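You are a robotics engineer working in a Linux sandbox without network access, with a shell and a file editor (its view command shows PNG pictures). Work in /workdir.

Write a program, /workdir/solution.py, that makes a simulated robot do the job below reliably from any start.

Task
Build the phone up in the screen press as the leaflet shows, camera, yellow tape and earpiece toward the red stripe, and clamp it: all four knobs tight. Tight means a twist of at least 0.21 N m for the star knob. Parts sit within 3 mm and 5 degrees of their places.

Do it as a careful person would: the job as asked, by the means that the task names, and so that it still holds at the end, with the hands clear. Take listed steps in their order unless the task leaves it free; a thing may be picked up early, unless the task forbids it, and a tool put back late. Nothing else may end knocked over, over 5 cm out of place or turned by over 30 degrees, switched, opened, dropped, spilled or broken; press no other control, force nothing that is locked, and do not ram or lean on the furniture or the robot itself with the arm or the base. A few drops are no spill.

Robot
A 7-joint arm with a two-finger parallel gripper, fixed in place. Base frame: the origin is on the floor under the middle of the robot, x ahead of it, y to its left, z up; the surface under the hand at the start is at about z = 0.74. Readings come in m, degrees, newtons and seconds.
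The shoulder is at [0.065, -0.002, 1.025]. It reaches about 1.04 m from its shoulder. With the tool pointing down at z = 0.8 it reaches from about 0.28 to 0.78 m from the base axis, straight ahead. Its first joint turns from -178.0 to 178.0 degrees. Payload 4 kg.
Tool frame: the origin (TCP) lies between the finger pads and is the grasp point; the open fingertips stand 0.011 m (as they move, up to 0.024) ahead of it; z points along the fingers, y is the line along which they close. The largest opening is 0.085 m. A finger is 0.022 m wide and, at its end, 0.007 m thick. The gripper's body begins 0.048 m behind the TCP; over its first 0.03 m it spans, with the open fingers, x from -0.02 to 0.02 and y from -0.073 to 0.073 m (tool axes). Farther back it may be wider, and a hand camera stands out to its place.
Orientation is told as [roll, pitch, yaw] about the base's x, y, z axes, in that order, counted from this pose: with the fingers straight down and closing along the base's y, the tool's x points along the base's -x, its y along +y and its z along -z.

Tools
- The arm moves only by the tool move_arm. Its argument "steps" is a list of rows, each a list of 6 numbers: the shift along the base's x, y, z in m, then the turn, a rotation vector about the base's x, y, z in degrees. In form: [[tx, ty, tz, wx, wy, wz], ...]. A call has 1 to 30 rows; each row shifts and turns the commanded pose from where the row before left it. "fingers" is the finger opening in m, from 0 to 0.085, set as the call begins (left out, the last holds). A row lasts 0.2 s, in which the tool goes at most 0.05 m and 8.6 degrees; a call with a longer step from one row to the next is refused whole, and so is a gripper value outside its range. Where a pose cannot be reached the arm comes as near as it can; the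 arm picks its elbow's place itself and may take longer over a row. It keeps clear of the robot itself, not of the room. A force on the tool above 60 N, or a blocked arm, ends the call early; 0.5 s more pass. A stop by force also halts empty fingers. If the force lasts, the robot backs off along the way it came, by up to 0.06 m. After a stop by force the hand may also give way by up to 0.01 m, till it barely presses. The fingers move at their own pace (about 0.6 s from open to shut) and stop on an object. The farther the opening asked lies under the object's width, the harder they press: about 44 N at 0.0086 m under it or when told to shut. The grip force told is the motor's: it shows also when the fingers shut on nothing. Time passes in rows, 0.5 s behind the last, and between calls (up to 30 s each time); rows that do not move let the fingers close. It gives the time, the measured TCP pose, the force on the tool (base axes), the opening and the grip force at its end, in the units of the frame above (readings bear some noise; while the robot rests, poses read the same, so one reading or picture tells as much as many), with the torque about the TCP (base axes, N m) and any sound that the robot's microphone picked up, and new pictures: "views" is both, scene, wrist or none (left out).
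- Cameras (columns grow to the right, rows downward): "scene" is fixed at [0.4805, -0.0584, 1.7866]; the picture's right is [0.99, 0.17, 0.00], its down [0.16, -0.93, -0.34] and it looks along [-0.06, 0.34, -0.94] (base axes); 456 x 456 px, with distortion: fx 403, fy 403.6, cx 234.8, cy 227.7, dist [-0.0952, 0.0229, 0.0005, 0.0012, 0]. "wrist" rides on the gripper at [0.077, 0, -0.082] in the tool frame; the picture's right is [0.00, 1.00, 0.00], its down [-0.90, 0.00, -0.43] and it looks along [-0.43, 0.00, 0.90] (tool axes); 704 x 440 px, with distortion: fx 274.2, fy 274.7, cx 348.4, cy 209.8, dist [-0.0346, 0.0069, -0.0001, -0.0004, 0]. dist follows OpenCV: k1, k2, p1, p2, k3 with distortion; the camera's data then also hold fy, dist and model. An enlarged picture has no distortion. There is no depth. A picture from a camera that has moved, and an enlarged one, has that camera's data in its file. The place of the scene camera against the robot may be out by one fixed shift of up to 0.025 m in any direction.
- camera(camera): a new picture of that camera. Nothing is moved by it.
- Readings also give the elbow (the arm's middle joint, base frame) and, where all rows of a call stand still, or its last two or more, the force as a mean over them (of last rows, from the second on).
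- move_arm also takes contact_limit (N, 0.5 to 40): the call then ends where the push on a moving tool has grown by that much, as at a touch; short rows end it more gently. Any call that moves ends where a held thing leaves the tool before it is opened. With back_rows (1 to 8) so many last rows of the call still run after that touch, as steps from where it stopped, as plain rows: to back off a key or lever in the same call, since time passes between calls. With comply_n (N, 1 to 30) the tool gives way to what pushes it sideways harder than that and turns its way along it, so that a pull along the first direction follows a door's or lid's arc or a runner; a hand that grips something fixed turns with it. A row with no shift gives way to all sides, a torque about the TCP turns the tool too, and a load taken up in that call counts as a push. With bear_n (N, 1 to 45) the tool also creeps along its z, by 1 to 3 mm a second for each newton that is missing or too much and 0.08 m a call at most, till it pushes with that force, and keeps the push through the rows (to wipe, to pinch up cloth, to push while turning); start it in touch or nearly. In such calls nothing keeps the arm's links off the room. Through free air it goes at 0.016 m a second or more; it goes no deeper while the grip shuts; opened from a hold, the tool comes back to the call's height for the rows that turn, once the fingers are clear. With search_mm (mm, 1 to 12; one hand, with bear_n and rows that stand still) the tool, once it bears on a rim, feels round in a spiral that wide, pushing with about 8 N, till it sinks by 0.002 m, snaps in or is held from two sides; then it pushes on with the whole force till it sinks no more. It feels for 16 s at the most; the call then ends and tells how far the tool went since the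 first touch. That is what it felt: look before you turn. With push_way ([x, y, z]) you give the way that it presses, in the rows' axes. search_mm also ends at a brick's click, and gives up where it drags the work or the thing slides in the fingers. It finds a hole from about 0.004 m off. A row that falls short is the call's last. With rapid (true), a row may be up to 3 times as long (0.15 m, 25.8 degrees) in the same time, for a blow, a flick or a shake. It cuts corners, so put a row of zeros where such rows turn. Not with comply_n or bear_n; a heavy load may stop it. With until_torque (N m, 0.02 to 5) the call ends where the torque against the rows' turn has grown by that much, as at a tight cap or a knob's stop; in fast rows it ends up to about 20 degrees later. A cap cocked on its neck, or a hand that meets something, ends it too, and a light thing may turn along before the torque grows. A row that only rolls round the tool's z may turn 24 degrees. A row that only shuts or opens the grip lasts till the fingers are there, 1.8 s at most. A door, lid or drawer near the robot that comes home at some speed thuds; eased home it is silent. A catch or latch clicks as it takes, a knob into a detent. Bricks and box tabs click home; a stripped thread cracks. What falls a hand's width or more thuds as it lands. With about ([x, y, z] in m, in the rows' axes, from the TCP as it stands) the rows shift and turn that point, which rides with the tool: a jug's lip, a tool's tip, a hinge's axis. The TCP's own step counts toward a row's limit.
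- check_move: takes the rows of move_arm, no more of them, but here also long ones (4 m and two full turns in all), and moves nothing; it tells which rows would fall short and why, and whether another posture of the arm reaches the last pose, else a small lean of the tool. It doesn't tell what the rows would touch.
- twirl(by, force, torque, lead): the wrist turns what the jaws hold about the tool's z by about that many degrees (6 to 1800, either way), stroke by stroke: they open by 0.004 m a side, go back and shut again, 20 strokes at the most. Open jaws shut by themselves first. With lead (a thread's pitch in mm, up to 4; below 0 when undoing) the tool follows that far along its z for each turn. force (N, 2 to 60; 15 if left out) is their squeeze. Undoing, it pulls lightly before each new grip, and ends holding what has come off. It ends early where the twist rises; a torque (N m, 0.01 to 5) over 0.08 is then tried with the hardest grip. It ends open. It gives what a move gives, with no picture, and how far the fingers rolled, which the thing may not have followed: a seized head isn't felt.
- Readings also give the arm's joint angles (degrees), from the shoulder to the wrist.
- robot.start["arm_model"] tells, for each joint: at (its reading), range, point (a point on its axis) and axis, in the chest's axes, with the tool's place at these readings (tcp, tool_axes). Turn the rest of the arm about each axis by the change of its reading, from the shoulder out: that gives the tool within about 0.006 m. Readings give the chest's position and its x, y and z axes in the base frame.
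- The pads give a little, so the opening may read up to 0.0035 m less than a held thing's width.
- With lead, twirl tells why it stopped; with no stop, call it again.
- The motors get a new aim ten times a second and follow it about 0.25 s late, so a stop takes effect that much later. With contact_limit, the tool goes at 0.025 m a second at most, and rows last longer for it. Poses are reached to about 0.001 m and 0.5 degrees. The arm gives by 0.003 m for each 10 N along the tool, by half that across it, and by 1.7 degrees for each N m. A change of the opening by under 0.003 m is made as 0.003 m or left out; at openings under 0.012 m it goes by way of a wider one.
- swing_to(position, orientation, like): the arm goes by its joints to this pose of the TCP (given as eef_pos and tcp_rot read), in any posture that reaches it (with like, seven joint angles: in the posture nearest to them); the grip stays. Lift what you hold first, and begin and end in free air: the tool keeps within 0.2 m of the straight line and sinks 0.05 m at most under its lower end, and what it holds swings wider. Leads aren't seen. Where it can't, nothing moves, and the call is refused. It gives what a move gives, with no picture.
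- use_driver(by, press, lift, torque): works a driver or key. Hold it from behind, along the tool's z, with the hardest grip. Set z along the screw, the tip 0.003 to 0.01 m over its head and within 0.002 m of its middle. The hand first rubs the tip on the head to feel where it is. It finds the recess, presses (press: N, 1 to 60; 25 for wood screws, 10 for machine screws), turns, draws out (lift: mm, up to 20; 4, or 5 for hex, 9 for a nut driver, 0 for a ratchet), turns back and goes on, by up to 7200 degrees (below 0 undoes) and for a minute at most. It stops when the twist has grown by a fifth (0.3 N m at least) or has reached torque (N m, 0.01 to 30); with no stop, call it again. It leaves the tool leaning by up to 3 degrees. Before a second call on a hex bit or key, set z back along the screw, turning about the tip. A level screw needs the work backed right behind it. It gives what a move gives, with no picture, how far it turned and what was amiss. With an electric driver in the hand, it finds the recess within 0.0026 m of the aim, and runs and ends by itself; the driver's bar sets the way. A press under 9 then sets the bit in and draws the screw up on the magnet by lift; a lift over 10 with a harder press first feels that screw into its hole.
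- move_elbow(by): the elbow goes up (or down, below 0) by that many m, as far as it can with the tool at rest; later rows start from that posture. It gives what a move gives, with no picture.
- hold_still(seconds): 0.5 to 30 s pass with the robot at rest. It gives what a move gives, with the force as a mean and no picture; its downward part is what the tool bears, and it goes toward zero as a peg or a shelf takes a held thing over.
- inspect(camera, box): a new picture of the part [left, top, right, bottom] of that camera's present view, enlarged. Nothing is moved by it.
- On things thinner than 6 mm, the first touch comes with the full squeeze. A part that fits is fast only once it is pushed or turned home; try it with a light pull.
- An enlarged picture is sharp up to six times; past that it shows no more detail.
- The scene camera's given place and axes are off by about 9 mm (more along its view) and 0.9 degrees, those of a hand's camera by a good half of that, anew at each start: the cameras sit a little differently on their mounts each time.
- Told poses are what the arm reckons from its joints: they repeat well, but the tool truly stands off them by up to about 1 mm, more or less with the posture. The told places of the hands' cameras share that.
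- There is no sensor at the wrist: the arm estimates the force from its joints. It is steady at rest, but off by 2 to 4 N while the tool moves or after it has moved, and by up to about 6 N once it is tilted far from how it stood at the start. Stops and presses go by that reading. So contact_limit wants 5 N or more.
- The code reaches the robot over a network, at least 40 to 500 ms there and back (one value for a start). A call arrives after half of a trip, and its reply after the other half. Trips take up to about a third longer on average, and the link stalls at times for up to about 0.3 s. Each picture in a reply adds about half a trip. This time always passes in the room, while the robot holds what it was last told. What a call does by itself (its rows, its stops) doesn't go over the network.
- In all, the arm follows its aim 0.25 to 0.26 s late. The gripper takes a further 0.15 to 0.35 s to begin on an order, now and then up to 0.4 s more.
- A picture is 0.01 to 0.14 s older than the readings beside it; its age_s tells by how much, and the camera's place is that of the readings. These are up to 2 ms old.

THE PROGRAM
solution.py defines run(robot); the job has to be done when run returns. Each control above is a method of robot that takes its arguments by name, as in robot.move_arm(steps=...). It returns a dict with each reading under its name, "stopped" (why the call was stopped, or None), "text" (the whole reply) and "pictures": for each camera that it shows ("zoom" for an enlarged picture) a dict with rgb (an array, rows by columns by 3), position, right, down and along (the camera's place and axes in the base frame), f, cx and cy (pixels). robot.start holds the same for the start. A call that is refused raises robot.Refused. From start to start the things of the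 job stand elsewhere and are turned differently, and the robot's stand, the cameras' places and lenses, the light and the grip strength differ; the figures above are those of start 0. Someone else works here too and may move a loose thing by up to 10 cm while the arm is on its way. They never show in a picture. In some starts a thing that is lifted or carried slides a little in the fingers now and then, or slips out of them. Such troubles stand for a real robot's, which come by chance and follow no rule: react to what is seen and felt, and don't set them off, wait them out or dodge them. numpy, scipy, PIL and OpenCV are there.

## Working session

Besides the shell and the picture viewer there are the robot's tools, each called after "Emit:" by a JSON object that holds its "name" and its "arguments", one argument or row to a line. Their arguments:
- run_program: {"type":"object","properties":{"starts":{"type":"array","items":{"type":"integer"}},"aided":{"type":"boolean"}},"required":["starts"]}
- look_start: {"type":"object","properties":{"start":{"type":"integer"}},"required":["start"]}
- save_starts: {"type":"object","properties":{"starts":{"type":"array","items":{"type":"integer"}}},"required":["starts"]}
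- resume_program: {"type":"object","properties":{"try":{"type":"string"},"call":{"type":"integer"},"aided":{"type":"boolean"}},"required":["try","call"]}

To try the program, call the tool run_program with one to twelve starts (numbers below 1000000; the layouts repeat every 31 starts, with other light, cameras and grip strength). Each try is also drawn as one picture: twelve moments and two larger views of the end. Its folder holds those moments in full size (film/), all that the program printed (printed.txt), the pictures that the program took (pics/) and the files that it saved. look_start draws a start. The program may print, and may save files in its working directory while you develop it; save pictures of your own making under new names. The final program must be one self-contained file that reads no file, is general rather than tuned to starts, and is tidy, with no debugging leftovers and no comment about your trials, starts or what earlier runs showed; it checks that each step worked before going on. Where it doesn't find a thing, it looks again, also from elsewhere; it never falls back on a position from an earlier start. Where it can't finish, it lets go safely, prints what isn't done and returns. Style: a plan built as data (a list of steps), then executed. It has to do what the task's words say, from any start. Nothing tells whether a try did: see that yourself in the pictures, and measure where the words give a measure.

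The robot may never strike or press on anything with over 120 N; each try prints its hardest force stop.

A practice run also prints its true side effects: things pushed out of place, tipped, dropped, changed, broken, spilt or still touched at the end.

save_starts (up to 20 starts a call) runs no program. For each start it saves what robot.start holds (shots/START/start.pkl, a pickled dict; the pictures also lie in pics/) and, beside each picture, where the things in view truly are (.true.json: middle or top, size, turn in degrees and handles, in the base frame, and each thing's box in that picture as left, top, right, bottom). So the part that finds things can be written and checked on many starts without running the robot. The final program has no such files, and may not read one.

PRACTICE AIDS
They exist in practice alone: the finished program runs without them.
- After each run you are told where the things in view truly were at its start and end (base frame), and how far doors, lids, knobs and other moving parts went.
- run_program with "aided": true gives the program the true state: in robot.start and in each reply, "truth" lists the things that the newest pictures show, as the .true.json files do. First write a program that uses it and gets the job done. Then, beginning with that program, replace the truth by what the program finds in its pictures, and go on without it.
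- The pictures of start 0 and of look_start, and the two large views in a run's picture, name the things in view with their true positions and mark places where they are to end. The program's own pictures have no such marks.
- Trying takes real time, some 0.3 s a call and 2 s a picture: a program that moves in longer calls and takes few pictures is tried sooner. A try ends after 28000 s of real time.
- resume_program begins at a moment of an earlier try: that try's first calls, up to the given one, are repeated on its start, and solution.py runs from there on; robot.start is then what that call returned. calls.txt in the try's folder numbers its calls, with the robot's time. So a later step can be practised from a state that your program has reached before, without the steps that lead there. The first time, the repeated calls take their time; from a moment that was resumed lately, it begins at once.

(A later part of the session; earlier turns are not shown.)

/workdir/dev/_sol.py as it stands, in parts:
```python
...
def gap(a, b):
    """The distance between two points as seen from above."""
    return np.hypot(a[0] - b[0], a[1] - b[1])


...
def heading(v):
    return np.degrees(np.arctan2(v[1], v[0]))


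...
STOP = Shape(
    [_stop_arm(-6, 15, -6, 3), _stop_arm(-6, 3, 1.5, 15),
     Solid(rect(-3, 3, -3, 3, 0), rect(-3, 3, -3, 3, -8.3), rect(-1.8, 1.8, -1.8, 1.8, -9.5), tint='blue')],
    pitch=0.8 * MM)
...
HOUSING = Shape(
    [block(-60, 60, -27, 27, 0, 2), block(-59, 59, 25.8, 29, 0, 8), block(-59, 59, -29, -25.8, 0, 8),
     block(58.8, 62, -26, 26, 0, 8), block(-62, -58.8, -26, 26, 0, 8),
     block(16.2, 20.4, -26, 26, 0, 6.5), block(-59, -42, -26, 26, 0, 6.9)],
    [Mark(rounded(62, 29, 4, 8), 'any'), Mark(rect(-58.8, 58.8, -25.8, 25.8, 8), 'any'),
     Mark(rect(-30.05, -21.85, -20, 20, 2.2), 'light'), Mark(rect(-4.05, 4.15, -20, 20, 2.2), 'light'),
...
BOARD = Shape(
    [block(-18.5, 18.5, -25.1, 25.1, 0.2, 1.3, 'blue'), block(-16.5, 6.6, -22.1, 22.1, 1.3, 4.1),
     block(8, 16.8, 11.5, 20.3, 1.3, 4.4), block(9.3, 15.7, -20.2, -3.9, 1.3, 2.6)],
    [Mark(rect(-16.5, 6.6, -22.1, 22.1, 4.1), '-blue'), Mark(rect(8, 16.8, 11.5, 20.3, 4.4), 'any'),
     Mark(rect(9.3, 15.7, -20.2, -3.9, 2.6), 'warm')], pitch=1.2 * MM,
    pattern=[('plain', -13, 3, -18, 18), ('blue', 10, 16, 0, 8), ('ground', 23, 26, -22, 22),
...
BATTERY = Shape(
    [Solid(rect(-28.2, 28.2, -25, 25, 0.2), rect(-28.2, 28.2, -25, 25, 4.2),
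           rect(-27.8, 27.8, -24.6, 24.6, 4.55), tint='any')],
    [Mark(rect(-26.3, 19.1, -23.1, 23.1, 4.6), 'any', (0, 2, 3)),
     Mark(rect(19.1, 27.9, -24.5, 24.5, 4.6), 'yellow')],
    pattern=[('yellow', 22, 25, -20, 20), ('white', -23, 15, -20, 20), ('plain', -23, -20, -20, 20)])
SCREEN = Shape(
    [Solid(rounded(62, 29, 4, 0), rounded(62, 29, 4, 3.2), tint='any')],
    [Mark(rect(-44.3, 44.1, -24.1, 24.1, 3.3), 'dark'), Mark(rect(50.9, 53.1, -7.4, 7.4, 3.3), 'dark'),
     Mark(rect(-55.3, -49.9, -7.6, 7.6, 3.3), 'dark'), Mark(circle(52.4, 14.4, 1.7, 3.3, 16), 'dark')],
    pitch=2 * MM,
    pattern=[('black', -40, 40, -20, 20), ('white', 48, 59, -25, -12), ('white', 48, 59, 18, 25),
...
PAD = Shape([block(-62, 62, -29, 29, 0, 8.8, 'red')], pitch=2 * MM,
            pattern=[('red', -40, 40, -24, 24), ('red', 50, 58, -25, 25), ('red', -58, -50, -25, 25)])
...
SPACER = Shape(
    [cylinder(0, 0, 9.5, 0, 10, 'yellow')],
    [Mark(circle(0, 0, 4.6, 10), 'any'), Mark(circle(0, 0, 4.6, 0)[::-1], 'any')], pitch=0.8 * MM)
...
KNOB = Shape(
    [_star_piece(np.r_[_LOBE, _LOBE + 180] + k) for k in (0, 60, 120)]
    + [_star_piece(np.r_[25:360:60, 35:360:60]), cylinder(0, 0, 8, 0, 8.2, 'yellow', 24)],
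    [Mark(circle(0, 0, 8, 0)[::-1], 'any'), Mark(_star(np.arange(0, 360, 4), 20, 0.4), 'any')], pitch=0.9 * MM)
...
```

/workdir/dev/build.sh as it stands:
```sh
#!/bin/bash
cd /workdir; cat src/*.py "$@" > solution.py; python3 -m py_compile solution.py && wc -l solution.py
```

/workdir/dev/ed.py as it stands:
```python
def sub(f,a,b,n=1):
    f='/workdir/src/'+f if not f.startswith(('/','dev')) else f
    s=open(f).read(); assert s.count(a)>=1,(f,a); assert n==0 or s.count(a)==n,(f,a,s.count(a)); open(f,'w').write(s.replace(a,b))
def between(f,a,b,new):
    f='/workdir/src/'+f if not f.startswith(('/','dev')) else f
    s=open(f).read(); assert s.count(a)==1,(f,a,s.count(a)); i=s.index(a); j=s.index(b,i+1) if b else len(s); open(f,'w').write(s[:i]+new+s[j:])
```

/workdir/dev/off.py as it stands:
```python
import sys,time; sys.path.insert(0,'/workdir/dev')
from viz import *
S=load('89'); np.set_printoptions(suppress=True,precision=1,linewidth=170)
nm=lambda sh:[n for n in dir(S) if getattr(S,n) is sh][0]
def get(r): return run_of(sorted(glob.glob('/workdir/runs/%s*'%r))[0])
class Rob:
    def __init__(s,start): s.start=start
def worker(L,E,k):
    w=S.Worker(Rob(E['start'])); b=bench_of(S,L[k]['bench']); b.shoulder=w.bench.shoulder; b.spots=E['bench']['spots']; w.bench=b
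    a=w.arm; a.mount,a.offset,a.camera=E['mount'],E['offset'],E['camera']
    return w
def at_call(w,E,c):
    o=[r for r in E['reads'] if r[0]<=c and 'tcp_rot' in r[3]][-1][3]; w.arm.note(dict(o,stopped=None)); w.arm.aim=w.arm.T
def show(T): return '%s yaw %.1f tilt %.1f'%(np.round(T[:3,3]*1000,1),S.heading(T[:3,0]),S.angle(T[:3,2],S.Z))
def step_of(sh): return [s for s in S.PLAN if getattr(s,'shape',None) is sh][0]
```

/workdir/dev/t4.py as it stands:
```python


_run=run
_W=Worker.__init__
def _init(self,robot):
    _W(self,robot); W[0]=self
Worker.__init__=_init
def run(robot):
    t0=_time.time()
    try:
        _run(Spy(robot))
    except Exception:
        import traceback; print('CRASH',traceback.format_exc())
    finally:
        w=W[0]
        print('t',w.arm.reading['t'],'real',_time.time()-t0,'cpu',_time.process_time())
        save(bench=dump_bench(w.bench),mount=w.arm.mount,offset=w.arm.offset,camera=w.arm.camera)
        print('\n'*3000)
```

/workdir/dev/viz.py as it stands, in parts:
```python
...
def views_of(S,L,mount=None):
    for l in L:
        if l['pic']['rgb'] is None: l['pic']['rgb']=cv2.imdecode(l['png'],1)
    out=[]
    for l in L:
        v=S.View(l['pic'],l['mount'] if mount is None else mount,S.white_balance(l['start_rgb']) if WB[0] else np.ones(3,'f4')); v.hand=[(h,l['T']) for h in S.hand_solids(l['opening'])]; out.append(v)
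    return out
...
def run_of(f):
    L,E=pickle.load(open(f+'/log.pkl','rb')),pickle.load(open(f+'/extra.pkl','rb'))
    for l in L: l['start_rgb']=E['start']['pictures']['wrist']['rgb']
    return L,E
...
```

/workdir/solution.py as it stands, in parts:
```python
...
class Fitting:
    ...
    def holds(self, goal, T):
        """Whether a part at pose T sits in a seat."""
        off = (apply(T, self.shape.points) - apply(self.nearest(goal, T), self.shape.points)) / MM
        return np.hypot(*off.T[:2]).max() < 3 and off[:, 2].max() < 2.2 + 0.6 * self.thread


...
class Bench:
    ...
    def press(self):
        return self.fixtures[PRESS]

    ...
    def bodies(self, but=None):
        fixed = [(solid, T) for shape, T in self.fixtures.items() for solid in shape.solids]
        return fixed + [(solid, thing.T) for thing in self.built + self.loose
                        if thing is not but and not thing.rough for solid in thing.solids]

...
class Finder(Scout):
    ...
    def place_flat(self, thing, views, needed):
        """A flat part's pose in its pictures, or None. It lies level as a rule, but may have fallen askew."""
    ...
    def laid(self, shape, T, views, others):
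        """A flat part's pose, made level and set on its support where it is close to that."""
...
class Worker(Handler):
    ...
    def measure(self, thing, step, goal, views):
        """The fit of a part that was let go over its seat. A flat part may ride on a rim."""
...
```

```bash
cd /workdir; cat > dev/fl1.py <<'E'
import sys; sys.path.insert(0,'dev')
from off import *
L,E=get('072_start56'); w=worker(L,E,127); V=views_of(S,L[126:128])
th=[t for t in w.bench.loose if t.shape is S.SCREEN][0]; print(show(th.T),th.measured)
T=w.place_flat(th,V,0.7); print(show(T)); print(show(w.laid(S.SCREEN,T,V,w.bench.bodies(th))))
w=worker(L,E,139); th=w.bench.built[-1]; V=views_of(S,[l for l in L[135:140] if l['tag']=='inspect'][-2:]); st=step_of(S.SCREEN); goal=w.bench.press@st.seats[0]
r=w.measure(th,st,goal,V); print(show(r.T),show(goal),r.trust,st.holds(goal,r.T))
E
python3 dev/fl1.py; dev/build.sh; awk 'length>120' solution.py; python3 -c "import ast;ast.parse(open('solution.py').read())"; wc -l solution.py; cp -r src old/src_073
```

```text
[422.1 524.  756.9] yaw 83.0 tilt 0.0 False
[420.  511.7 757. ] yaw -96.8 tilt 0.1
[420.  511.6 756.9] yaw -96.8 tilt 0.0
[441.2 269.6 767.1] yaw 89.8 tilt 0.2 [440.8 269.8 766.9] yaw -90.1 tilt 0.0 0.7564841498559077 False
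2547 solution.py
2547 solution.py
```

Emit:
{"name": "run_program", "arguments": {
  "starts": [56,26,27,28,29,30]
}}

```text
start 56: the program ran to its end; ended at 1825 s after 918 calls; force stops 0; side effects: none; picture: runs/073_start56/film.png
truly, at the start (base frame, m): gold phone housing middle [0.33, 0.522, 0.76], turned -97.0 degrees; blue logic board middle [0.377, 0.665, 0.758], turned -97.0 degrees; flat phone battery middle [0.486, 0.652, 0.758], turned -97.0 degrees; new phone screen middle [0.419, 0.512, 0.758], turned -97.0 degrees; orange pressure pad middle [0.509, 0.501, 0.76], turned -97.0 degrees; blue corner stop middle [0.396, 0.132, 0.746], turned 134.0 degrees; blue corner stop middle [0.288, -0.146, 0.759], turned -73.0 degrees; blue corner stop middle [0.477, -0.022, 0.759], turned -110.0 degrees; blue corner stop middle [0.457, -0.179, 0.751], turned -113.0 degrees; clamp bar middle [0.475, 0.093, 0.761], turned -90.0 degrees; clamp bar middle [0.475, 0.037, 0.761], turned -90.0 degrees; yellow spacer middle [0.549, 0.257, 0.745], turned 26.0 degrees; yellow spacer middle [0.32, 0.304, 0.745], turned -67.0 degrees; yellow spacer middle [0.338, -0.216, 0.745], turned -81.0 degrees; yellow spacer middle [0.283, 0.215, 0.745], turned -68.0 degrees; star knob middle [0.258, -0.067, 0.75], turned 31.0 degrees
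truly, at the end (base frame, m): gold phone housing middle [0.44, 0.27, 0.762], turned -90.0 degrees; new phone screen middle [0.44, 0.27, 0.768], turned -90.0 degrees; orange pressure pad middle [0.509, 0.501, 0.76], turned -97.0 degrees; blue corner stop middle [0.468, 0.209, 0.76], turned -90.0 degrees; blue corner stop middle [0.468, 0.331, 0.76], turned -1.0 degrees; blue corner stop middle [0.412, 0.209, 0.76], turned -180.0 degrees; blue corner stop middle [0.412, 0.331, 0.76], turned 90.0 degrees; clamp bar middle [0.475, 0.093, 0.761], turned -90.0 degrees; clamp bar middle [0.475, 0.037, 0.761], turned -90.0 degrees; yellow spacer middle [0.549, 0.257, 0.745], turned 26.0 degrees; yellow spacer middle [0.32, 0.304, 0.745], turned -67.0 degrees; yellow spacer middle [0.338, -0.216, 0.745], turned -81.0 degrees; yellow spacer middle [0.283, 0.215, 0.745], turned -68.0 degrees; star knob middle [0.258, -0.067, 0.75], turned 31.0 degrees; star knob middle [0.688, 0.016, 0.75], turned -47.0 degrees; star knob middle [0.442, -0.25, 0.75], turned 38.0 degrees
done: survey
done: corner stops
done: housing
done: logic board
done: battery
done: screen
stopped: Hopeless('the part is nowhere in sight')
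not done: pressure pad, clamp bars, spacers, star knobs, clamp

start 26: the program ran to its end; ended at 1613 s after 822 calls; force stops 0; side effects: none; picture: runs/073_start26/film.png
truly, at the start (base frame, m): gold phone housing middle [0.141, 0.525, 0.76], turned -52.0 degrees; blue logic board middle [0.075, 0.66, 0.758], turned -52.0 degrees; flat phone battery middle [0.162, 0.727, 0.758], turned -52.0 degrees; new phone screen middle [0.213, 0.58, 0.758], turned -52.0 degrees; orange pressure pad middle [0.284, 0.635, 0.76], turned -52.0 degrees; blue corner stop middle [0.269, 0.455, 0.751], turned 82.0 degrees; blue corner stop middle [0.448, 0.152, 0.751], turned 141.0 degrees; blue corner stop middle [0.731, 0.202, 0.759], turned -135.0 degrees; blue corner stop middle [0.697, 0.228, 0.759], turned -5.0 degrees; clamp bar middle [0.553, 0.331, 0.761], turned -45.0 degrees; clamp bar middle [0.593, 0.291, 0.761], turned -45.0 degrees; yellow spacer middle [0.582, -0.001, 0.745], turned -158.0 degrees; yellow spacer middle [0.452, 0.53, 0.745], turned -54.0 degrees; yellow spacer middle [0.382, 0.253, 0.745], turned 16.0 degrees; yellow spacer middle [0.697, 0.298, 0.753], turned -48.0 degrees; star knob middle [0.693, 0.017, 0.75], turned 135.0 degrees
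truly, at the end (base frame, m): gold phone housing middle [0.403, 0.431, 0.762], turned -45.0 degrees; new phone screen middle [0.403, 0.431, 0.768], turned -45.0 degrees; orange pressure pad middle [0.284, 0.635, 0.76], turned -52.0 degrees; blue corner stop middle [0.427, 0.368, 0.76], turned -135.0 degrees; blue corner stop middle [0.466, 0.408, 0.76], turned -44.0 degrees; blue corner stop middle [0.38, 0.495, 0.76], turned 45.0 degrees; blue corner stop middle [0.34, 0.454, 0.76], turned 135.0 degrees; clamp bar middle [0.553, 0.331, 0.761], turned -45.0 degrees; clamp bar middle [0.593, 0.291, 0.761], turned -45.0 degrees; yellow spacer middle [0.582, -0.001, 0.745], turned -158.0 degrees; yellow spacer middle [0.452, 0.53, 0.745], turned -54.0 degrees; yellow spacer middle [0.382, 0.253, 0.745], turned 16.0 degrees; yellow spacer middle [0.697, 0.298, 0.753], turned -48.0 degrees; star knob middle [0.693, 0.017, 0.75], turned 135.0 degrees; star knob middle [0.578, 0.452, 0.75], turned 54.0 degrees; star knob middle [0.502, 0.375, 0.75], turned -157.0 degrees
done: survey
done: corner stops
done: housing
done: logic board
done: battery
done: screen
stopped: Hopeless('the part is nowhere in sight')
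not done: pressure pad, clamp bars, spacers, star knobs, clamp

start 27: the program ran to its end; ended at 2021 s after 950 calls; force stops 0; side effects: none; picture: runs/073_start27/film.png
truly, at the start (base frame, m): gold phone housing middle [0.45, 0.402, 0.76], turned -91.0 degrees; blue logic board middle [0.484, 0.548, 0.758], turned -91.0 degrees; flat phone battery middle [0.594, 0.546, 0.758], turned -91.0 degrees; new phone screen middle [0.54, 0.4, 0.758], turned -91.0 degrees; orange pressure pad middle [0.63, 0.398, 0.76], turned -91.0 degrees; blue corner stop middle [0.419, 0.237, 0.751], turned -25.0 degrees; blue corner stop middle [0.371, -0.167, 0.751], turned 22.0 degrees; blue corner stop middle [0.396, 0.057, 0.746], turned 103.0 degrees; blue corner stop middle [0.388, 0.015, 0.759], turned 5.0 degrees; clamp bar middle [0.575, -0.007, 0.761], turned -90.0 degrees; clamp bar middle [0.575, -0.063, 0.761], turned -90.0 degrees; yellow spacer middle [0.675, 0.062, 0.745], turned -34.0 degrees; yellow spacer middle [0.468, -0.267, 0.75], turned -62.0 degrees; yellow spacer middle [0.704, -0.205, 0.745], turned -96.0 degrees; yellow spacer middle [0.422, 0.192, 0.745], turned 152.0 degrees; star knob middle [0.503, -0.212, 0.758], turned -113.0 degrees
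truly, at the end (base frame, m): gold phone housing middle [0.54, 0.17, 0.762], turned -90.0 degrees; new phone screen middle [0.54, 0.17, 0.768], turned -90.0 degrees; orange pressure pad middle [0.63, 0.398, 0.76], turned -91.0 degrees; blue corner stop middle [0.512, 0.109, 0.76], turned 180.0 degrees; blue corner stop middle [0.568, 0.109, 0.76], turned -90.0 degrees; blue corner stop middle [0.568, 0.231, 0.76], turned 1.0 degrees; blue corner stop middle [0.512, 0.231, 0.76], turned 90.0 degrees; clamp bar middle [0.575, -0.007, 0.761], turned -90.0 degrees; clamp bar middle [0.575, -0.063, 0.761], turned -90.0 degrees; yellow spacer middle [0.675, 0.062, 0.745], turned -34.0 degrees; yellow spacer middle [0.468, -0.267, 0.75], turned -62.0 degrees; yellow spacer middle [0.704, -0.205, 0.745], turned -96.0 degrees; yellow spacer middle [0.422, 0.192, 0.745], turned 152.0 degrees; star knob middle [0.503, -0.212, 0.758], turned -113.0 degrees; star knob middle [0.777, -0.218, 0.75], turned -41.0 degrees; star knob middle [0.632, -0.182, 0.758], turned -136.0 degrees
done: survey
corner stops: the part does not sit in its seat; trying again
done: corner stops
done: housing
done: logic board
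done: battery
done: screen
stopped: Hopeless('the part is nowhere in sight')
not done: pressure pad, clamp bars, spacers, star knobs, clamp

start 28: the program ran to its end; ended at 1925 s after 917 calls; force stops 0; side effects: none; picture: runs/073_start28/film.png
truly, at the start (base frame, m): gold phone housing middle [0.43, 0.227, 0.76], turned -84.0 degrees; blue logic board middle [0.445, 0.376, 0.758], turned -84.0 degrees; flat phone battery middle [0.554, 0.387, 0.758], turned -84.0 degrees; new phone screen middle [0.519, 0.236, 0.758], turned -84.0 degrees; orange pressure pad middle [0.609, 0.245, 0.76], turned -84.0 degrees; blue corner stop middle [0.437, 0.097, 0.751], turned -68.0 degrees; blue corner stop middle [0.375, -0.293, 0.751], turned -177.0 degrees; blue corner stop middle [0.567, -0.359, 0.759], turned 107.0 degrees; blue corner stop middle [0.627, -0.521, 0.746], turned 16.0 degrees; clamp bar middle [0.575, -0.207, 0.761], turned -90.0 degrees; clamp bar middle [0.575, -0.263, 0.761], turned -90.0 degrees; yellow spacer middle [0.401, -0.148, 0.745], turned -169.0 degrees; yellow spacer middle [0.438, 0.004, 0.745], turned 161.0 degrees; yellow spacer middle [0.71, -0.288, 0.745], turned 164.0 degrees; yellow spacer middle [0.834, -0.265, 0.745], turned -87.0 degrees; star knob middle [0.425, -0.097, 0.75], turned -102.0 degrees
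truly, at the end (base frame, m): gold phone housing middle [0.54, -0.03, 0.762], turned -90.0 degrees; new phone screen middle [0.54, -0.03, 0.768], turned -90.0 degrees; orange pressure pad middle [0.609, 0.245, 0.76], turned -84.0 degrees; blue corner stop middle [0.568, -0.091, 0.76], turned -90.0 degrees; blue corner stop middle [0.568, 0.031, 0.76], turned 0.0 degrees; blue corner stop middle [0.512, -0.091, 0.76], turned 180.0 degrees; blue corner stop middle [0.512, 0.031, 0.76], turned 91.0 degrees; clamp bar middle [0.575, -0.207, 0.761], turned -90.0 degrees; clamp bar middle [0.575, -0.263, 0.761], turned -90.0 degrees; yellow spacer middle [0.401, -0.148, 0.745], turned -169.0 degrees; yellow spacer middle [0.438, 0.004, 0.745], turned 161.0 degrees; yellow spacer middle [0.71, -0.288, 0.745], turned 164.0 degrees; yellow spacer middle [0.834, -0.265, 0.745], turned -87.0 degrees; star knob middle [0.425, -0.097, 0.75], turned -102.0 degrees; star knob middle [0.398, -0.477, 0.75], turned -129.0 degrees; star knob middle [0.636, -0.127, 0.75], turned 121.0 degrees
done: survey
corner stops: the part does not sit in the fingers as it should; trying again
done: corner stops
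done: housing
done: logic board
done: battery
done: screen
stopped: Hopeless('the part is nowhere in sight')
not done: pressure pad, clamp bars, spacers, star knobs, clamp

start 29: the program ran to its end; ended at 1587 s after 820 calls; force stops 0; side effects: none; picture: runs/073_start29/film.png
truly, at the start (base frame, m): gold phone housing middle [0.193, 0.537, 0.76], turned -45.0 degrees; blue logic board middle [0.11, 0.662, 0.758], turned -45.0 degrees; flat phone battery middle [0.188, 0.74, 0.758], turned -45.0 degrees; new phone screen middle [0.257, 0.601, 0.758], turned -45.0 degrees; orange pressure pad middle [0.32, 0.664, 0.76], turned -45.0 degrees; blue corner stop middle [0.537, 0.322, 0.751], turned -153.0 degrees; blue corner stop middle [0.37, 0.382, 0.751], turned 54.0 degrees; blue corner stop middle [0.545, 0.088, 0.746], turned -44.0 degrees; blue corner stop middle [0.465, 0.27, 0.748], turned 68.0 degrees; clamp bar middle [0.624, 0.331, 0.761], turned -45.0 degrees; clamp bar middle [0.663, 0.291, 0.761], turned -45.0 degrees; yellow spacer middle [0.801, 0.264, 0.753], turned 24.0 degrees; yellow spacer middle [0.736, 0.145, 0.753], turned 10.0 degrees; yellow spacer middle [0.655, 0.211, 0.753], turned -133.0 degrees; yellow spacer middle [0.712, 0.009, 0.745], turned 137.0 degrees; star knob middle [0.571, 0.482, 0.75], turned -163.0 degrees
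truly, at the end (base frame, m): gold phone housing middle [0.473, 0.431, 0.762], turned -45.0 degrees; new phone screen middle [0.474, 0.432, 0.768], turned -45.0 degrees; orange pressure pad middle [0.32, 0.664, 0.76], turned -45.0 degrees; blue corner stop middle [0.537, 0.408, 0.76], turned -45.0 degrees; blue corner stop middle [0.45, 0.495, 0.76], turned 43.0 degrees; blue corner stop middle [0.411, 0.454, 0.76], turned 135.0 degrees; blue corner stop middle [0.497, 0.368, 0.76], turned -135.0 degrees; clamp bar middle [0.624, 0.331, 0.761], turned -45.0 degrees; clamp bar middle [0.663, 0.291, 0.761], turned -45.0 degrees; yellow spacer middle [0.801, 0.264, 0.753], turned 24.0 degrees; yellow spacer middle [0.736, 0.145, 0.753], turned 10.0 degrees; yellow spacer middle [0.655, 0.211, 0.753], turned -133.0 degrees; yellow spacer middle [0.712, 0.009, 0.745], turned 137.0 degrees; star knob middle [0.571, 0.482, 0.75], turned -163.0 degrees; star knob middle [0.87, 0.149, 0.75], turned 128.0 degrees; star knob middle [0.863, 0.409, 0.75], turned 73.0 degrees
done: survey
done: corner stops
done: housing
done: logic board
done: battery
done: screen
stopped: Hopeless('the part is nowhere in sight')
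not done: pressure pad, clamp bars, spacers, star knobs, clamp

start 30: the program ran to its end; ended at 2134 s after 886 calls; force stops 0; side effects: none; picture: runs/073_start30/film.png
truly, at the start (base frame, m): gold phone housing middle [0.232, 0.45, 0.76], turned -47.0 degrees; blue logic board middle [0.154, 0.578, 0.758], turned -47.0 degrees; flat phone battery middle [0.234, 0.653, 0.758], turned -47.0 degrees; new phone screen middle [0.298, 0.512, 0.758], turned -47.0 degrees; orange pressure pad middle [0.364, 0.573, 0.76], turned -47.0 degrees; blue corner stop middle [0.386, 0.273, 0.751], turned -82.0 degrees; blue corner stop middle [0.545, 0.251, 0.751], turned 131.0 degrees; blue corner stop middle [0.669, -0.086, 0.746], turned -10.0 degrees; blue corner stop middle [0.493, 0.216, 0.746], turned -163.0 degrees; clamp bar middle [0.624, 0.26, 0.761], turned -45.0 degrees; clamp bar middle [0.663, 0.22, 0.761], turned -45.0 degrees; yellow spacer middle [0.328, 0.335, 0.745], turned 19.0 degrees; yellow spacer middle [0.761, 0.141, 0.753], turned 32.0 degrees; yellow spacer middle [0.847, 0.255, 0.745], turned -148.0 degrees; yellow spacer middle [0.824, -0.043, 0.745], turned -107.0 degrees; star knob middle [0.908, 0.268, 0.75], turned 161.0 degrees
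truly, at the end (base frame, m): gold phone housing middle [0.474, 0.361, 0.762], turned -45.0 degrees; new phone screen middle [0.474, 0.361, 0.768], turned -45.0 degrees; orange pressure pad middle [0.364, 0.573, 0.76], turned -47.0 degrees; blue corner stop middle [0.45, 0.424, 0.76], turned 45.0 degrees; blue corner stop middle [0.411, 0.384, 0.76], turned 135.0 degrees; blue corner stop middle [0.497, 0.297, 0.76], turned -135.0 degrees; blue corner stop middle [0.537, 0.337, 0.76], turned -45.0 degrees; clamp bar middle [0.624, 0.26, 0.761], turned -45.0 degrees; clamp bar middle [0.663, 0.22, 0.761], turned -45.0 degrees; yellow spacer middle [0.328, 0.335, 0.745], turned 19.0 degrees; yellow spacer middle [0.761, 0.141, 0.753], turned 32.0 degrees; yellow spacer middle [0.847, 0.255, 0.745], turned -148.0 degrees; yellow spacer middle [0.824, -0.043, 0.745], turned -107.0 degrees; star knob middle [0.908, 0.268, 0.75], turned 161.0 degrees; star knob middle [0.791, 0.08, 0.758], turned -7.0 degrees; star knob middle [0.822, 0.298, 0.75], turned -42.0 degrees
done: survey
done: corner stops
done: housing
done: logic board
done: battery
done: screen
stopped: Hopeless('the part is nowhere in sight')
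not done: pressure pad, clamp bars, spacers, star knobs, clamp
```

```bash
cd /workdir; grep -n "PHONE_PARTS\|^FLAT_PARTS\|^SMALL_PARTS" src/*.py
```

```text
src/60_bench.py:3:FLAT_PARTS = {HOUSING: 1, BOARD: 1, BATTERY: 1, SCREEN: 1, PAD: 1, BAR: 2}
src/60_bench.py:4:PHONE_PARTS, SMALL_PARTS = (HOUSING, BOARD, BATTERY, SCREEN, PAD), (STOP, KNOB, SPACER)
src/70_find.py:115:        way = facing(shape, best.T, views, others) if shape in PHONE_PARTS else 1
src/75_choose.py:74:        if shape not in PHONE_PARTS:
src/80_work.py:187:        if self.held.shape in PHONE_PARTS:
src/80_work.py:232:            if self.lower(level, push) > allowed and held.shape not in PHONE_PARTS:
src/80_work.py:261:        for way in np.r_[goal[:3, :2].T, -goal[:3, :2].T] if shape in PHONE_PARTS else ():
src/80_work.py:267:        if shape in PHONE_PARTS and facing(shape, best.T, views, others) < 0:
src/80_work.py:344:        if thing.shape in PHONE_PARTS and (slides or step.holds(goal, thing.T)):
```

```bash
cd /workdir/dev; cat > e_fl2.py <<'E'
from ed import *
sub('60_bench.py','''PHONE_PARTS, SMALL_PARTS = (HOUSING, BOARD, BATTERY, SCREEN, PAD), (STOP, KNOB, SPACER)
''','''ONE_WAY_PARTS = (HOUSING, BOARD, BATTERY, SCREEN)
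PHONE_PARTS, SMALL_PARTS = (*ONE_WAY_PARTS, PAD), (STOP, KNOB, SPACER)
''')
sub('70_find.py','if shape in PHONE_PARTS else 1','if shape in ONE_WAY_PARTS else 1')
sub('80_work.py','if shape in PHONE_PARTS and facing','if shape in ONE_WAY_PARTS and facing')
E
python3 e_fl2.py; cd ..; cat > dev/fl4.py <<'E'
import sys,re; sys.path.insert(0,'dev')
from off import *
runs=sorted(glob.glob('runs/07[0-2]*/log.pkl'))[int(sys.argv[1])::2]
for f in runs:
    d=os.path.dirname(f); L,E=run_of(d); txt=open(d+'/printed.txt').read()
    for m in re.finditer(r'examine_flat #(\d+) p(\d+) (\w+) True \[([^\]]*)\] yaw (\S+) tilt (\S+)',txt):
        k=int(m[2]); shape=getattr(S,m[3]); p=np.array(m[4].split(),float)*1e-3
        w=worker(L,E,k); th=min((t for t in w.bench.loose if t.shape is shape),key=lambda t:S.gap(t.T[:3,3],p))
        T=w.place_flat(th,views_of(S,L[k-1:k+1]),0.7)
        print(d[5:],m[3],k,'NONE' if T is None else '%.1f mm %.0f deg'%(np.linalg.norm(T[:3,3]-p)*1e3,(S.heading(T[:3,0])-float(m[5])+180)%360-180),flush=True)
E
(python3 dev/fl4.py 0 > dev/fl2_0.txt 2>&1 &); python3 dev/fl4.py 1 > dev/fl2_1.txt 2>&1; sleep 10; cat dev/fl2_?.txt | wc -l; cat dev/fl2_?.txt | grep -vE ' 0\.. mm -?0 deg'; cat dev/fl2_?.txt | awk '{print $2}' | sort | uniq -c
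```

```text
52
072_start166 BAR 178 1.1 mm -0 deg
072_start173 BAR 274 1.1 mm 0 deg
072_start56 SCREEN 127 0.1 mm -180 deg
072_start56 PAD 142 1.0 mm 0 deg
     16 BAR
      7 BATTERY
      7 BOARD
      8 HOUSING
      7 PAD
      7 SCREEN
```

```bash
cd /workdir; rm -rf old/src_073; cp -r src old/src_074; dev/build.sh dev/rec.py dev/t4.py; ls runs | sed 's/.*_start//' | sort -nu | tr '\n' ' '
```

```text
2635 solution.py
0 1 2 3 4 5 6 7 8 9 10 11 12 13 14 15 16 17 18 19 20 21 22 23 24 25 26 27 28 29 30 32 33 36 37 38 39 40 41 43 56 70 87 99 103 118 131 134 149 155 163 166 173 202 223 235 236 993 994 995 996 998 1001 1003 1004 1005 1006 1007 1009 1011 1023 1033 1035 1040 1054 1055 1056 1057 1058 1059 1060 1061 1062 1063 1064 1065 1066 1067 1068 1069 1070 1071 1072 1073 1089 
```

Emit:
{"name": "run_program", "arguments": {
  "starts": [57,58,59,60,61,1105,1106]
}}

```text
start 57: the program ran to its end; ended at 2592 s after 1208 calls; force stops 0; side effects: none; picture: runs/074_start57/film.png
truly, at the start (base frame, m): gold phone housing middle [0.141, 0.525, 0.76], turned -52.0 degrees; blue logic board middle [0.075, 0.66, 0.758], turned -52.0 degrees; flat phone battery middle [0.162, 0.727, 0.758], turned -52.0 degrees; new phone screen middle [0.213, 0.58, 0.758], turned -52.0 degrees; orange pressure pad middle [0.284, 0.635, 0.76], turned -52.0 degrees; blue corner stop middle [0.269, 0.455, 0.751], turned 82.0 degrees; blue corner stop middle [0.448, 0.152, 0.751], turned 141.0 degrees; blue corner stop middle [0.731, 0.202, 0.759], turned -135.0 degrees; blue corner stop middle [0.697, 0.228, 0.759], turned -5.0 degrees; clamp bar middle [0.553, 0.331, 0.761], turned -45.0 degrees; clamp bar middle [0.593, 0.291, 0.761], turned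 -45.0 degrees; yellow spacer middle [0.582, -0.001, 0.745], turned -158.0 degrees; yellow spacer middle [0.452, 0.53, 0.745], turned -54.0 degrees; yellow spacer middle [0.382, 0.253, 0.745], turned 16.0 degrees; yellow spacer middle [0.697, 0.298, 0.753], turned -48.0 degrees; star knob middle [0.693, 0.017, 0.75], turned 135.0 degrees
truly, at the end (base frame, m): gold phone housing middle [0.403, 0.431, 0.762], turned -45.0 degrees; new phone screen middle [0.403, 0.432, 0.767], turned -45.0 degrees; orange pressure pad middle [0.403, 0.431, 0.774], turned 135.0 degrees; blue corner stop middle [0.426, 0.368, 0.76], turned -135.0 degrees; blue corner stop middle [0.34, 0.455, 0.761], turned 137.0 degrees; blue corner stop middle [0.38, 0.495, 0.761], turned 45.0 degrees; blue corner stop middle [0.466, 0.408, 0.76], turned -45.0 degrees; clamp bar middle [0.381, 0.454, 0.783], turned -45.0 degrees; clamp bar middle [0.426, 0.409, 0.783], turned -45.0 degrees; yellow spacer middle [0.393, 0.376, 0.793], turned 24.0 degrees; yellow spacer middle [0.348, 0.421, 0.793], turned -6.0 degrees; yellow spacer middle [0.459, 0.442, 0.793], turned -90.0 degrees; yellow spacer middle [0.414, 0.487, 0.793], turned 15.0 degrees; star knob middle [0.414, 0.487, 0.808], turned 23.0 degrees; star knob middle [0.393, 0.375, 0.808], turned -64.0 degrees; star knob middle [0.459, 0.442, 0.808], turned 177.0 degrees

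start 58: the program ran to its end; ended at 2851 s after 1213 calls; force stops 0; side effects: none; picture: runs/074_start58/film.png
truly, at the start (base frame, m): gold phone housing middle [0.45, 0.402, 0.76], turned -91.0 degrees; blue logic board middle [0.484, 0.548, 0.758], turned -91.0 degrees; flat phone battery middle [0.594, 0.546, 0.758], turned -91.0 degrees; new phone screen middle [0.54, 0.4, 0.758], turned -91.0 degrees; orange pressure pad middle [0.63, 0.398, 0.76], turned -91.0 degrees; blue corner stop middle [0.419, 0.237, 0.751], turned -25.0 degrees; blue corner stop middle [0.371, -0.167, 0.751], turned 22.0 degrees; blue corner stop middle [0.396, 0.057, 0.746], turned 103.0 degrees; blue corner stop middle [0.388, 0.015, 0.759], turned 5.0 degrees; clamp bar middle [0.575, -0.007, 0.761], turned -90.0 degrees; clamp bar middle [0.575, -0.063, 0.761], turned -90.0 degrees; yellow spacer middle [0.675, 0.062, 0.745], turned -34.0 degrees; yellow spacer middle [0.468, -0.267, 0.75], turned -62.0 degrees; yellow spacer middle [0.704, -0.205, 0.745], turned -96.0 degrees; yellow spacer middle [0.422, 0.192, 0.745], turned 152.0 degrees; star knob middle [0.503, -0.212, 0.758], turned -113.0 degrees
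truly, at the end (base frame, m): gold phone housing middle [0.541, 0.169, 0.762], turned -90.0 degrees; new phone screen middle [0.54, 0.17, 0.767], turned -90.0 degrees; orange pressure pad middle [0.54, 0.169, 0.774], turned 90.0 degrees; blue corner stop middle [0.512, 0.109, 0.76], turned 180.0 degrees; blue corner stop middle [0.512, 0.231, 0.76], turned 91.0 degrees; blue corner stop middle [0.568, 0.231, 0.76], turned 0.0 degrees; blue corner stop middle [0.568, 0.109, 0.76], turned -90.0 degrees; clamp bar middle [0.54, 0.202, 0.783], turned -90.0 degrees; clamp bar middle [0.54, 0.138, 0.783], turned -90.0 degrees; yellow spacer middle [0.588, 0.138, 0.793], turned -123.0 degrees; yellow spacer middle [0.588, 0.202, 0.793], turned 36.0 degrees; star knob middle [0.493, 0.138, 0.808], turned -168.0 degrees; star knob middle [0.587, 0.138, 0.808], turned 70.0 degrees; star knob middle [0.587, 0.202, 0.808], turned 40.0 degrees; star knob middle [0.493, 0.202, 0.808], turned 132.0 degrees; press leaflet middle [0.826, 0.177, 0.873], turned -89.0 degrees

start 59: the program ran to its end; ended at 2050 s after 1116 calls; force stops 0; side effects: none; picture: runs/074_start59/film.png
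truly, at the start (base frame, m): gold phone housing middle [0.43, 0.227, 0.76], turned -84.0 degrees; blue logic board middle [0.445, 0.376, 0.758], turned -84.0 degrees; flat phone battery middle [0.554, 0.387, 0.758], turned -84.0 degrees; new phone screen middle [0.519, 0.236, 0.758], turned -84.0 degrees; orange pressure pad middle [0.609, 0.245, 0.76], turned -84.0 degrees; blue corner stop middle [0.437, 0.097, 0.751], turned -68.0 degrees; blue corner stop middle [0.375, -0.293, 0.751], turned -177.0 degrees; blue corner stop middle [0.567, -0.359, 0.759], turned 107.0 degrees; blue corner stop middle [0.627, -0.521, 0.746], turned 16.0 degrees; clamp bar middle [0.575, -0.207, 0.761], turned -90.0 degrees; clamp bar middle [0.575, -0.263, 0.761], turned -90.0 degrees; yellow spacer middle [0.401, -0.148, 0.745], turned -169.0 degrees; yellow spacer middle [0.438, 0.004, 0.745], turned 161.0 degrees; yellow spacer middle [0.71, -0.288, 0.745], turned 164.0 degrees; yellow spacer middle [0.834, -0.265, 0.745], turned -87.0 degrees; star knob middle [0.425, -0.097, 0.75], turned -102.0 degrees
truly, at the end (base frame, m): gold phone housing middle [0.54, -0.03, 0.762], turned -90.0 degrees; new phone screen middle [0.54, -0.03, 0.768], turned -90.0 degrees; orange pressure pad middle [0.541, -0.03, 0.774], turned -90.0 degrees; blue corner stop middle [0.512, -0.091, 0.76], turned 180.0 degrees; blue corner stop middle [0.512, 0.031, 0.76], turned 89.0 degrees; blue corner stop middle [0.568, 0.031, 0.76], turned 0.0 degrees; clamp bar middle [0.54, 0.002, 0.783], turned 90.0 degrees; clamp bar middle [0.54, -0.061, 0.783], turned -90.0 degrees; yellow spacer middle [0.494, 0.002, 0.793], turned -55.0 degrees; yellow spacer middle [0.493, -0.062, 0.793], turned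 -163.0 degrees; yellow spacer middle [0.587, 0.002, 0.793], turned -63.0 degrees; star knob middle [0.425, -0.097, 0.75], turned -102.0 degrees; star knob middle [0.398, -0.477, 0.75], turned -129.0 degrees; star knob middle [0.636, -0.127, 0.75], turned 121.0 degrees; star knob middle [0.52, -0.501, 0.75], turned 146.0 degrees

start 60: the program ran to its end; ended at 2778 s after 1187 calls; force stops 0; side effects: none; picture: runs/074_start60/film.png
truly, at the start (base frame, m): gold phone housing middle [0.193, 0.537, 0.76], turned -45.0 degrees; blue logic board middle [0.11, 0.662, 0.758], turned -45.0 degrees; flat phone battery middle [0.188, 0.74, 0.758], turned -45.0 degrees; new phone screen middle [0.256, 0.601, 0.758], turned -45.0 degrees; orange pressure pad middle [0.32, 0.664, 0.76], turned -45.0 degrees; blue corner stop middle [0.537, 0.322, 0.751], turned -152.0 degrees; blue corner stop middle [0.369, 0.382, 0.751], turned 54.0 degrees; blue corner stop middle [0.545, 0.088, 0.746], turned -44.0 degrees; blue corner stop middle [0.465, 0.27, 0.748], turned 68.0 degrees; clamp bar middle [0.624, 0.331, 0.761], turned -45.0 degrees; clamp bar middle [0.663, 0.291, 0.761], turned -45.0 degrees; yellow spacer middle [0.801, 0.264, 0.753], turned 24.0 degrees; yellow spacer middle [0.736, 0.145, 0.753], turned 10.0 degrees; yellow spacer middle [0.655, 0.211, 0.753], turned -133.0 degrees; yellow spacer middle [0.712, 0.01, 0.745], turned 137.0 degrees; star knob middle [0.571, 0.482, 0.75], turned -163.0 degrees
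truly, at the end (base frame, m): gold phone housing middle [0.474, 0.431, 0.762], turned -45.0 degrees; new phone screen middle [0.474, 0.431, 0.767], turned -45.0 degrees; orange pressure pad middle [0.473, 0.431, 0.774], turned 135.0 degrees; blue corner stop middle [0.537, 0.408, 0.76], turned -45.0 degrees; blue corner stop middle [0.45, 0.495, 0.76], turned 44.0 degrees; blue corner stop middle [0.41, 0.455, 0.76], turned 135.0 degrees; blue corner stop middle [0.497, 0.368, 0.761], turned -134.0 degrees; clamp bar middle [0.451, 0.454, 0.783], turned -45.0 degrees; clamp bar middle [0.496, 0.409, 0.783], turned -45.0 degrees; yellow spacer middle [0.418, 0.421, 0.793], turned 59.0 degrees; yellow spacer middle [0.464, 0.376, 0.793], turned -81.0 degrees; yellow spacer middle [0.529, 0.441, 0.793], turned -8.0 degrees; yellow spacer middle [0.484, 0.487, 0.793], turned -80.0 degrees; star knob middle [0.53, 0.442, 0.808], turned 145.0 degrees; star knob middle [0.418, 0.421, 0.808], turned -106.0 degrees; star knob middle [0.463, 0.375, 0.808], turned 49.0 degrees

start 61: the program ran to its end; ended at 2805 s after 1327 calls; force stops 0; side effects: none; picture: runs/074_start61/film.png
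truly, at the start (base frame, m): gold phone housing middle [0.232, 0.45, 0.76], turned -47.0 degrees; blue logic board middle [0.154, 0.578, 0.758], turned -47.0 degrees; flat phone battery middle [0.234, 0.653, 0.758], turned -47.0 degrees; new phone screen middle [0.298, 0.512, 0.758], turned -47.0 degrees; orange pressure pad middle [0.364, 0.573, 0.76], turned -47.0 degrees; blue corner stop middle [0.386, 0.273, 0.751], turned -82.0 degrees; blue corner stop middle [0.545, 0.251, 0.751], turned 131.0 degrees; blue corner stop middle [0.669, -0.086, 0.746], turned -10.0 degrees; blue corner stop middle [0.493, 0.216, 0.746], turned -163.0 degrees; clamp bar middle [0.624, 0.26, 0.761], turned -45.0 degrees; clamp bar middle [0.663, 0.22, 0.761], turned -45.0 degrees; yellow spacer middle [0.328, 0.335, 0.745], turned 19.0 degrees; yellow spacer middle [0.761, 0.141, 0.753], turned 32.0 degrees; yellow spacer middle [0.847, 0.255, 0.745], turned -148.0 degrees; yellow spacer middle [0.824, -0.043, 0.745], turned -107.0 degrees; star knob middle [0.908, 0.268, 0.75], turned 161.0 degrees
truly, at the end (base frame, m): gold phone housing middle [0.474, 0.36, 0.762], turned -45.0 degrees; new phone screen middle [0.474, 0.36, 0.767], turned -45.0 degrees; orange pressure pad middle [0.474, 0.362, 0.774], turned -45.0 degrees; blue corner stop middle [0.497, 0.297, 0.76], turned -135.0 degrees; blue corner stop middle [0.451, 0.424, 0.761], turned 45.0 degrees; blue corner stop middle [0.411, 0.384, 0.76], turned 135.0 degrees; blue corner stop middle [0.537, 0.337, 0.76], turned -45.0 degrees; clamp bar middle [0.451, 0.384, 0.783], turned -45.0 degrees; clamp bar middle [0.497, 0.338, 0.783], turned 135.0 degrees; yellow spacer middle [0.485, 0.416, 0.793], turned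 102.0 degrees; yellow spacer middle [0.464, 0.305, 0.793], turned 122.0 degrees; yellow spacer middle [0.53, 0.371, 0.793], turned -106.0 degrees; star knob middle [0.53, 0.371, 0.808], turned 111.0 degrees; star knob middle [0.463, 0.305, 0.808], turned -70.0 degrees; star knob middle [0.418, 0.35, 0.808], turned -68.0 degrees; star knob middle [0.484, 0.416, 0.808], turned -125.0 degrees

start 1105: the program ran to its end; ended at 2548 s after 1194 calls; force stops 0; side effects: none; picture: runs/074_start1105/film.png
truly, at the start (base frame, m): gold phone housing middle [0.275, 0.367, 0.76], turned -32.0 degrees; blue logic board middle [0.166, 0.471, 0.758], turned -32.0 degrees; flat phone battery middle [0.225, 0.564, 0.758], turned -32.0 degrees; new phone screen middle [0.323, 0.443, 0.758], turned -32.0 degrees; orange pressure pad middle [0.371, 0.519, 0.76], turned -32.0 degrees; blue corner stop middle [0.586, 0.374, 0.751], turned 94.0 degrees; blue corner stop middle [0.477, 0.04, 0.751], turned 40.0 degrees; blue corner stop middle [0.74, -0.138, 0.746], turned 153.0 degrees; blue corner stop middle [0.771, -0.027, 0.751], turned -105.0 degrees; clamp bar middle [0.624, 0.19, 0.761], turned -45.0 degrees; clamp bar middle [0.663, 0.15, 0.761], turned -45.0 degrees; yellow spacer middle [0.493, 0.38, 0.745], turned 33.0 degrees; yellow spacer middle [0.431, 0.149, 0.745], turned 132.0 degrees; yellow spacer middle [0.789, 0.027, 0.753], turned 87.0 degrees; yellow spacer middle [0.859, -0.013, 0.745], turned -84.0 degrees; star knob middle [0.621, 0.299, 0.75], turned 66.0 degrees
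truly, at the end (base frame, m): gold phone housing middle [0.474, 0.29, 0.762], turned -45.0 degrees; new phone screen middle [0.474, 0.29, 0.767], turned -45.0 degrees; orange pressure pad middle [0.474, 0.29, 0.774], turned 135.0 degrees; blue corner stop middle [0.451, 0.353, 0.76], turned 45.0 degrees; blue corner stop middle [0.411, 0.313, 0.76], turned 135.0 degrees; blue corner stop middle [0.537, 0.267, 0.76], turned -46.0 degrees; blue corner stop middle [0.497, 0.227, 0.76], turned -135.0 degrees; clamp bar middle [0.452, 0.313, 0.783], turned 135.0 degrees; clamp bar middle [0.497, 0.268, 0.783], turned -45.0 degrees; yellow spacer middle [0.485, 0.346, 0.793], turned 28.0 degrees; yellow spacer middle [0.419, 0.28, 0.793], turned -116.0 degrees; yellow spacer middle [0.53, 0.301, 0.793], turned -23.0 degrees; yellow spacer middle [0.464, 0.234, 0.793], turned 142.0 degrees; star knob middle [0.484, 0.346, 0.808], turned -65.0 degrees; star knob middle [0.418, 0.279, 0.808], turned -65.0 degrees; star knob middle [0.463, 0.234, 0.808], turned -68.0 degrees

start 1106: the program ran to its end; ended at 2829 s after 1280 calls; force stops 0; side effects: none; picture: runs/074_start1106/film.png
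truly, at the start (base frame, m): gold phone housing middle [0.163, 0.426, 0.76], turned -44.0 degrees; blue logic board middle [0.078, 0.549, 0.758], turned -44.0 degrees; flat phone battery middle [0.154, 0.629, 0.758], turned -44.0 degrees; new phone screen middle [0.226, 0.491, 0.758], turned -44.0 degrees; orange pressure pad middle [0.288, 0.556, 0.76], turned -44.0 degrees; blue corner stop middle [0.253, 0.331, 0.751], turned -127.0 degrees; blue corner stop middle [0.762, 0.045, 0.751], turned -24.0 degrees; blue corner stop middle [0.586, -0.058, 0.748], turned 170.0 degrees; blue corner stop middle [0.592, 0.169, 0.759], turned 47.0 degrees; clamp bar middle [0.553, 0.26, 0.761], turned -45.0 degrees; clamp bar middle [0.593, 0.22, 0.761], turned -45.0 degrees; yellow spacer middle [0.71, -0.009, 0.745], turned -124.0 degrees; yellow spacer middle [0.506, 0.406, 0.745], turned 50.0 degrees; yellow spacer middle [0.324, 0.292, 0.745], turned -171.0 degrees; yellow spacer middle [0.502, 0.179, 0.753], turned 174.0 degrees; star knob middle [0.555, 0.369, 0.75], turned 71.0 degrees
truly, at the end (base frame, m): gold phone housing middle [0.404, 0.361, 0.762], turned -45.0 degrees; new phone screen middle [0.403, 0.36, 0.767], turned -45.0 degrees; orange pressure pad middle [0.403, 0.36, 0.774], turned -45.0 degrees; blue corner stop middle [0.38, 0.424, 0.76], turned 45.0 degrees; blue corner stop middle [0.34, 0.384, 0.76], turned 135.0 degrees; blue corner stop middle [0.467, 0.337, 0.76], turned -45.0 degrees; blue corner stop middle [0.426, 0.297, 0.76], turned -134.0 degrees; clamp bar middle [0.38, 0.383, 0.783], turned -45.0 degrees; clamp bar middle [0.425, 0.338, 0.783], turned -45.0 degrees; yellow spacer middle [0.414, 0.417, 0.793], turned -152.0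 degrees; yellow spacer middle [0.459, 0.37, 0.793], turned -93.0 degrees; star knob middle [0.459, 0.371, 0.808], turned 82.0 degrees; star knob middle [0.347, 0.35, 0.808], turned 142.0 degrees; star knob middle [0.414, 0.416, 0.808], turned -37.0 degrees; star knob middle [0.393, 0.305, 0.808], turned 110.0 degrees; press leaflet middle [0.542, 0.613, 0.873], turned -51.0 degrees
```

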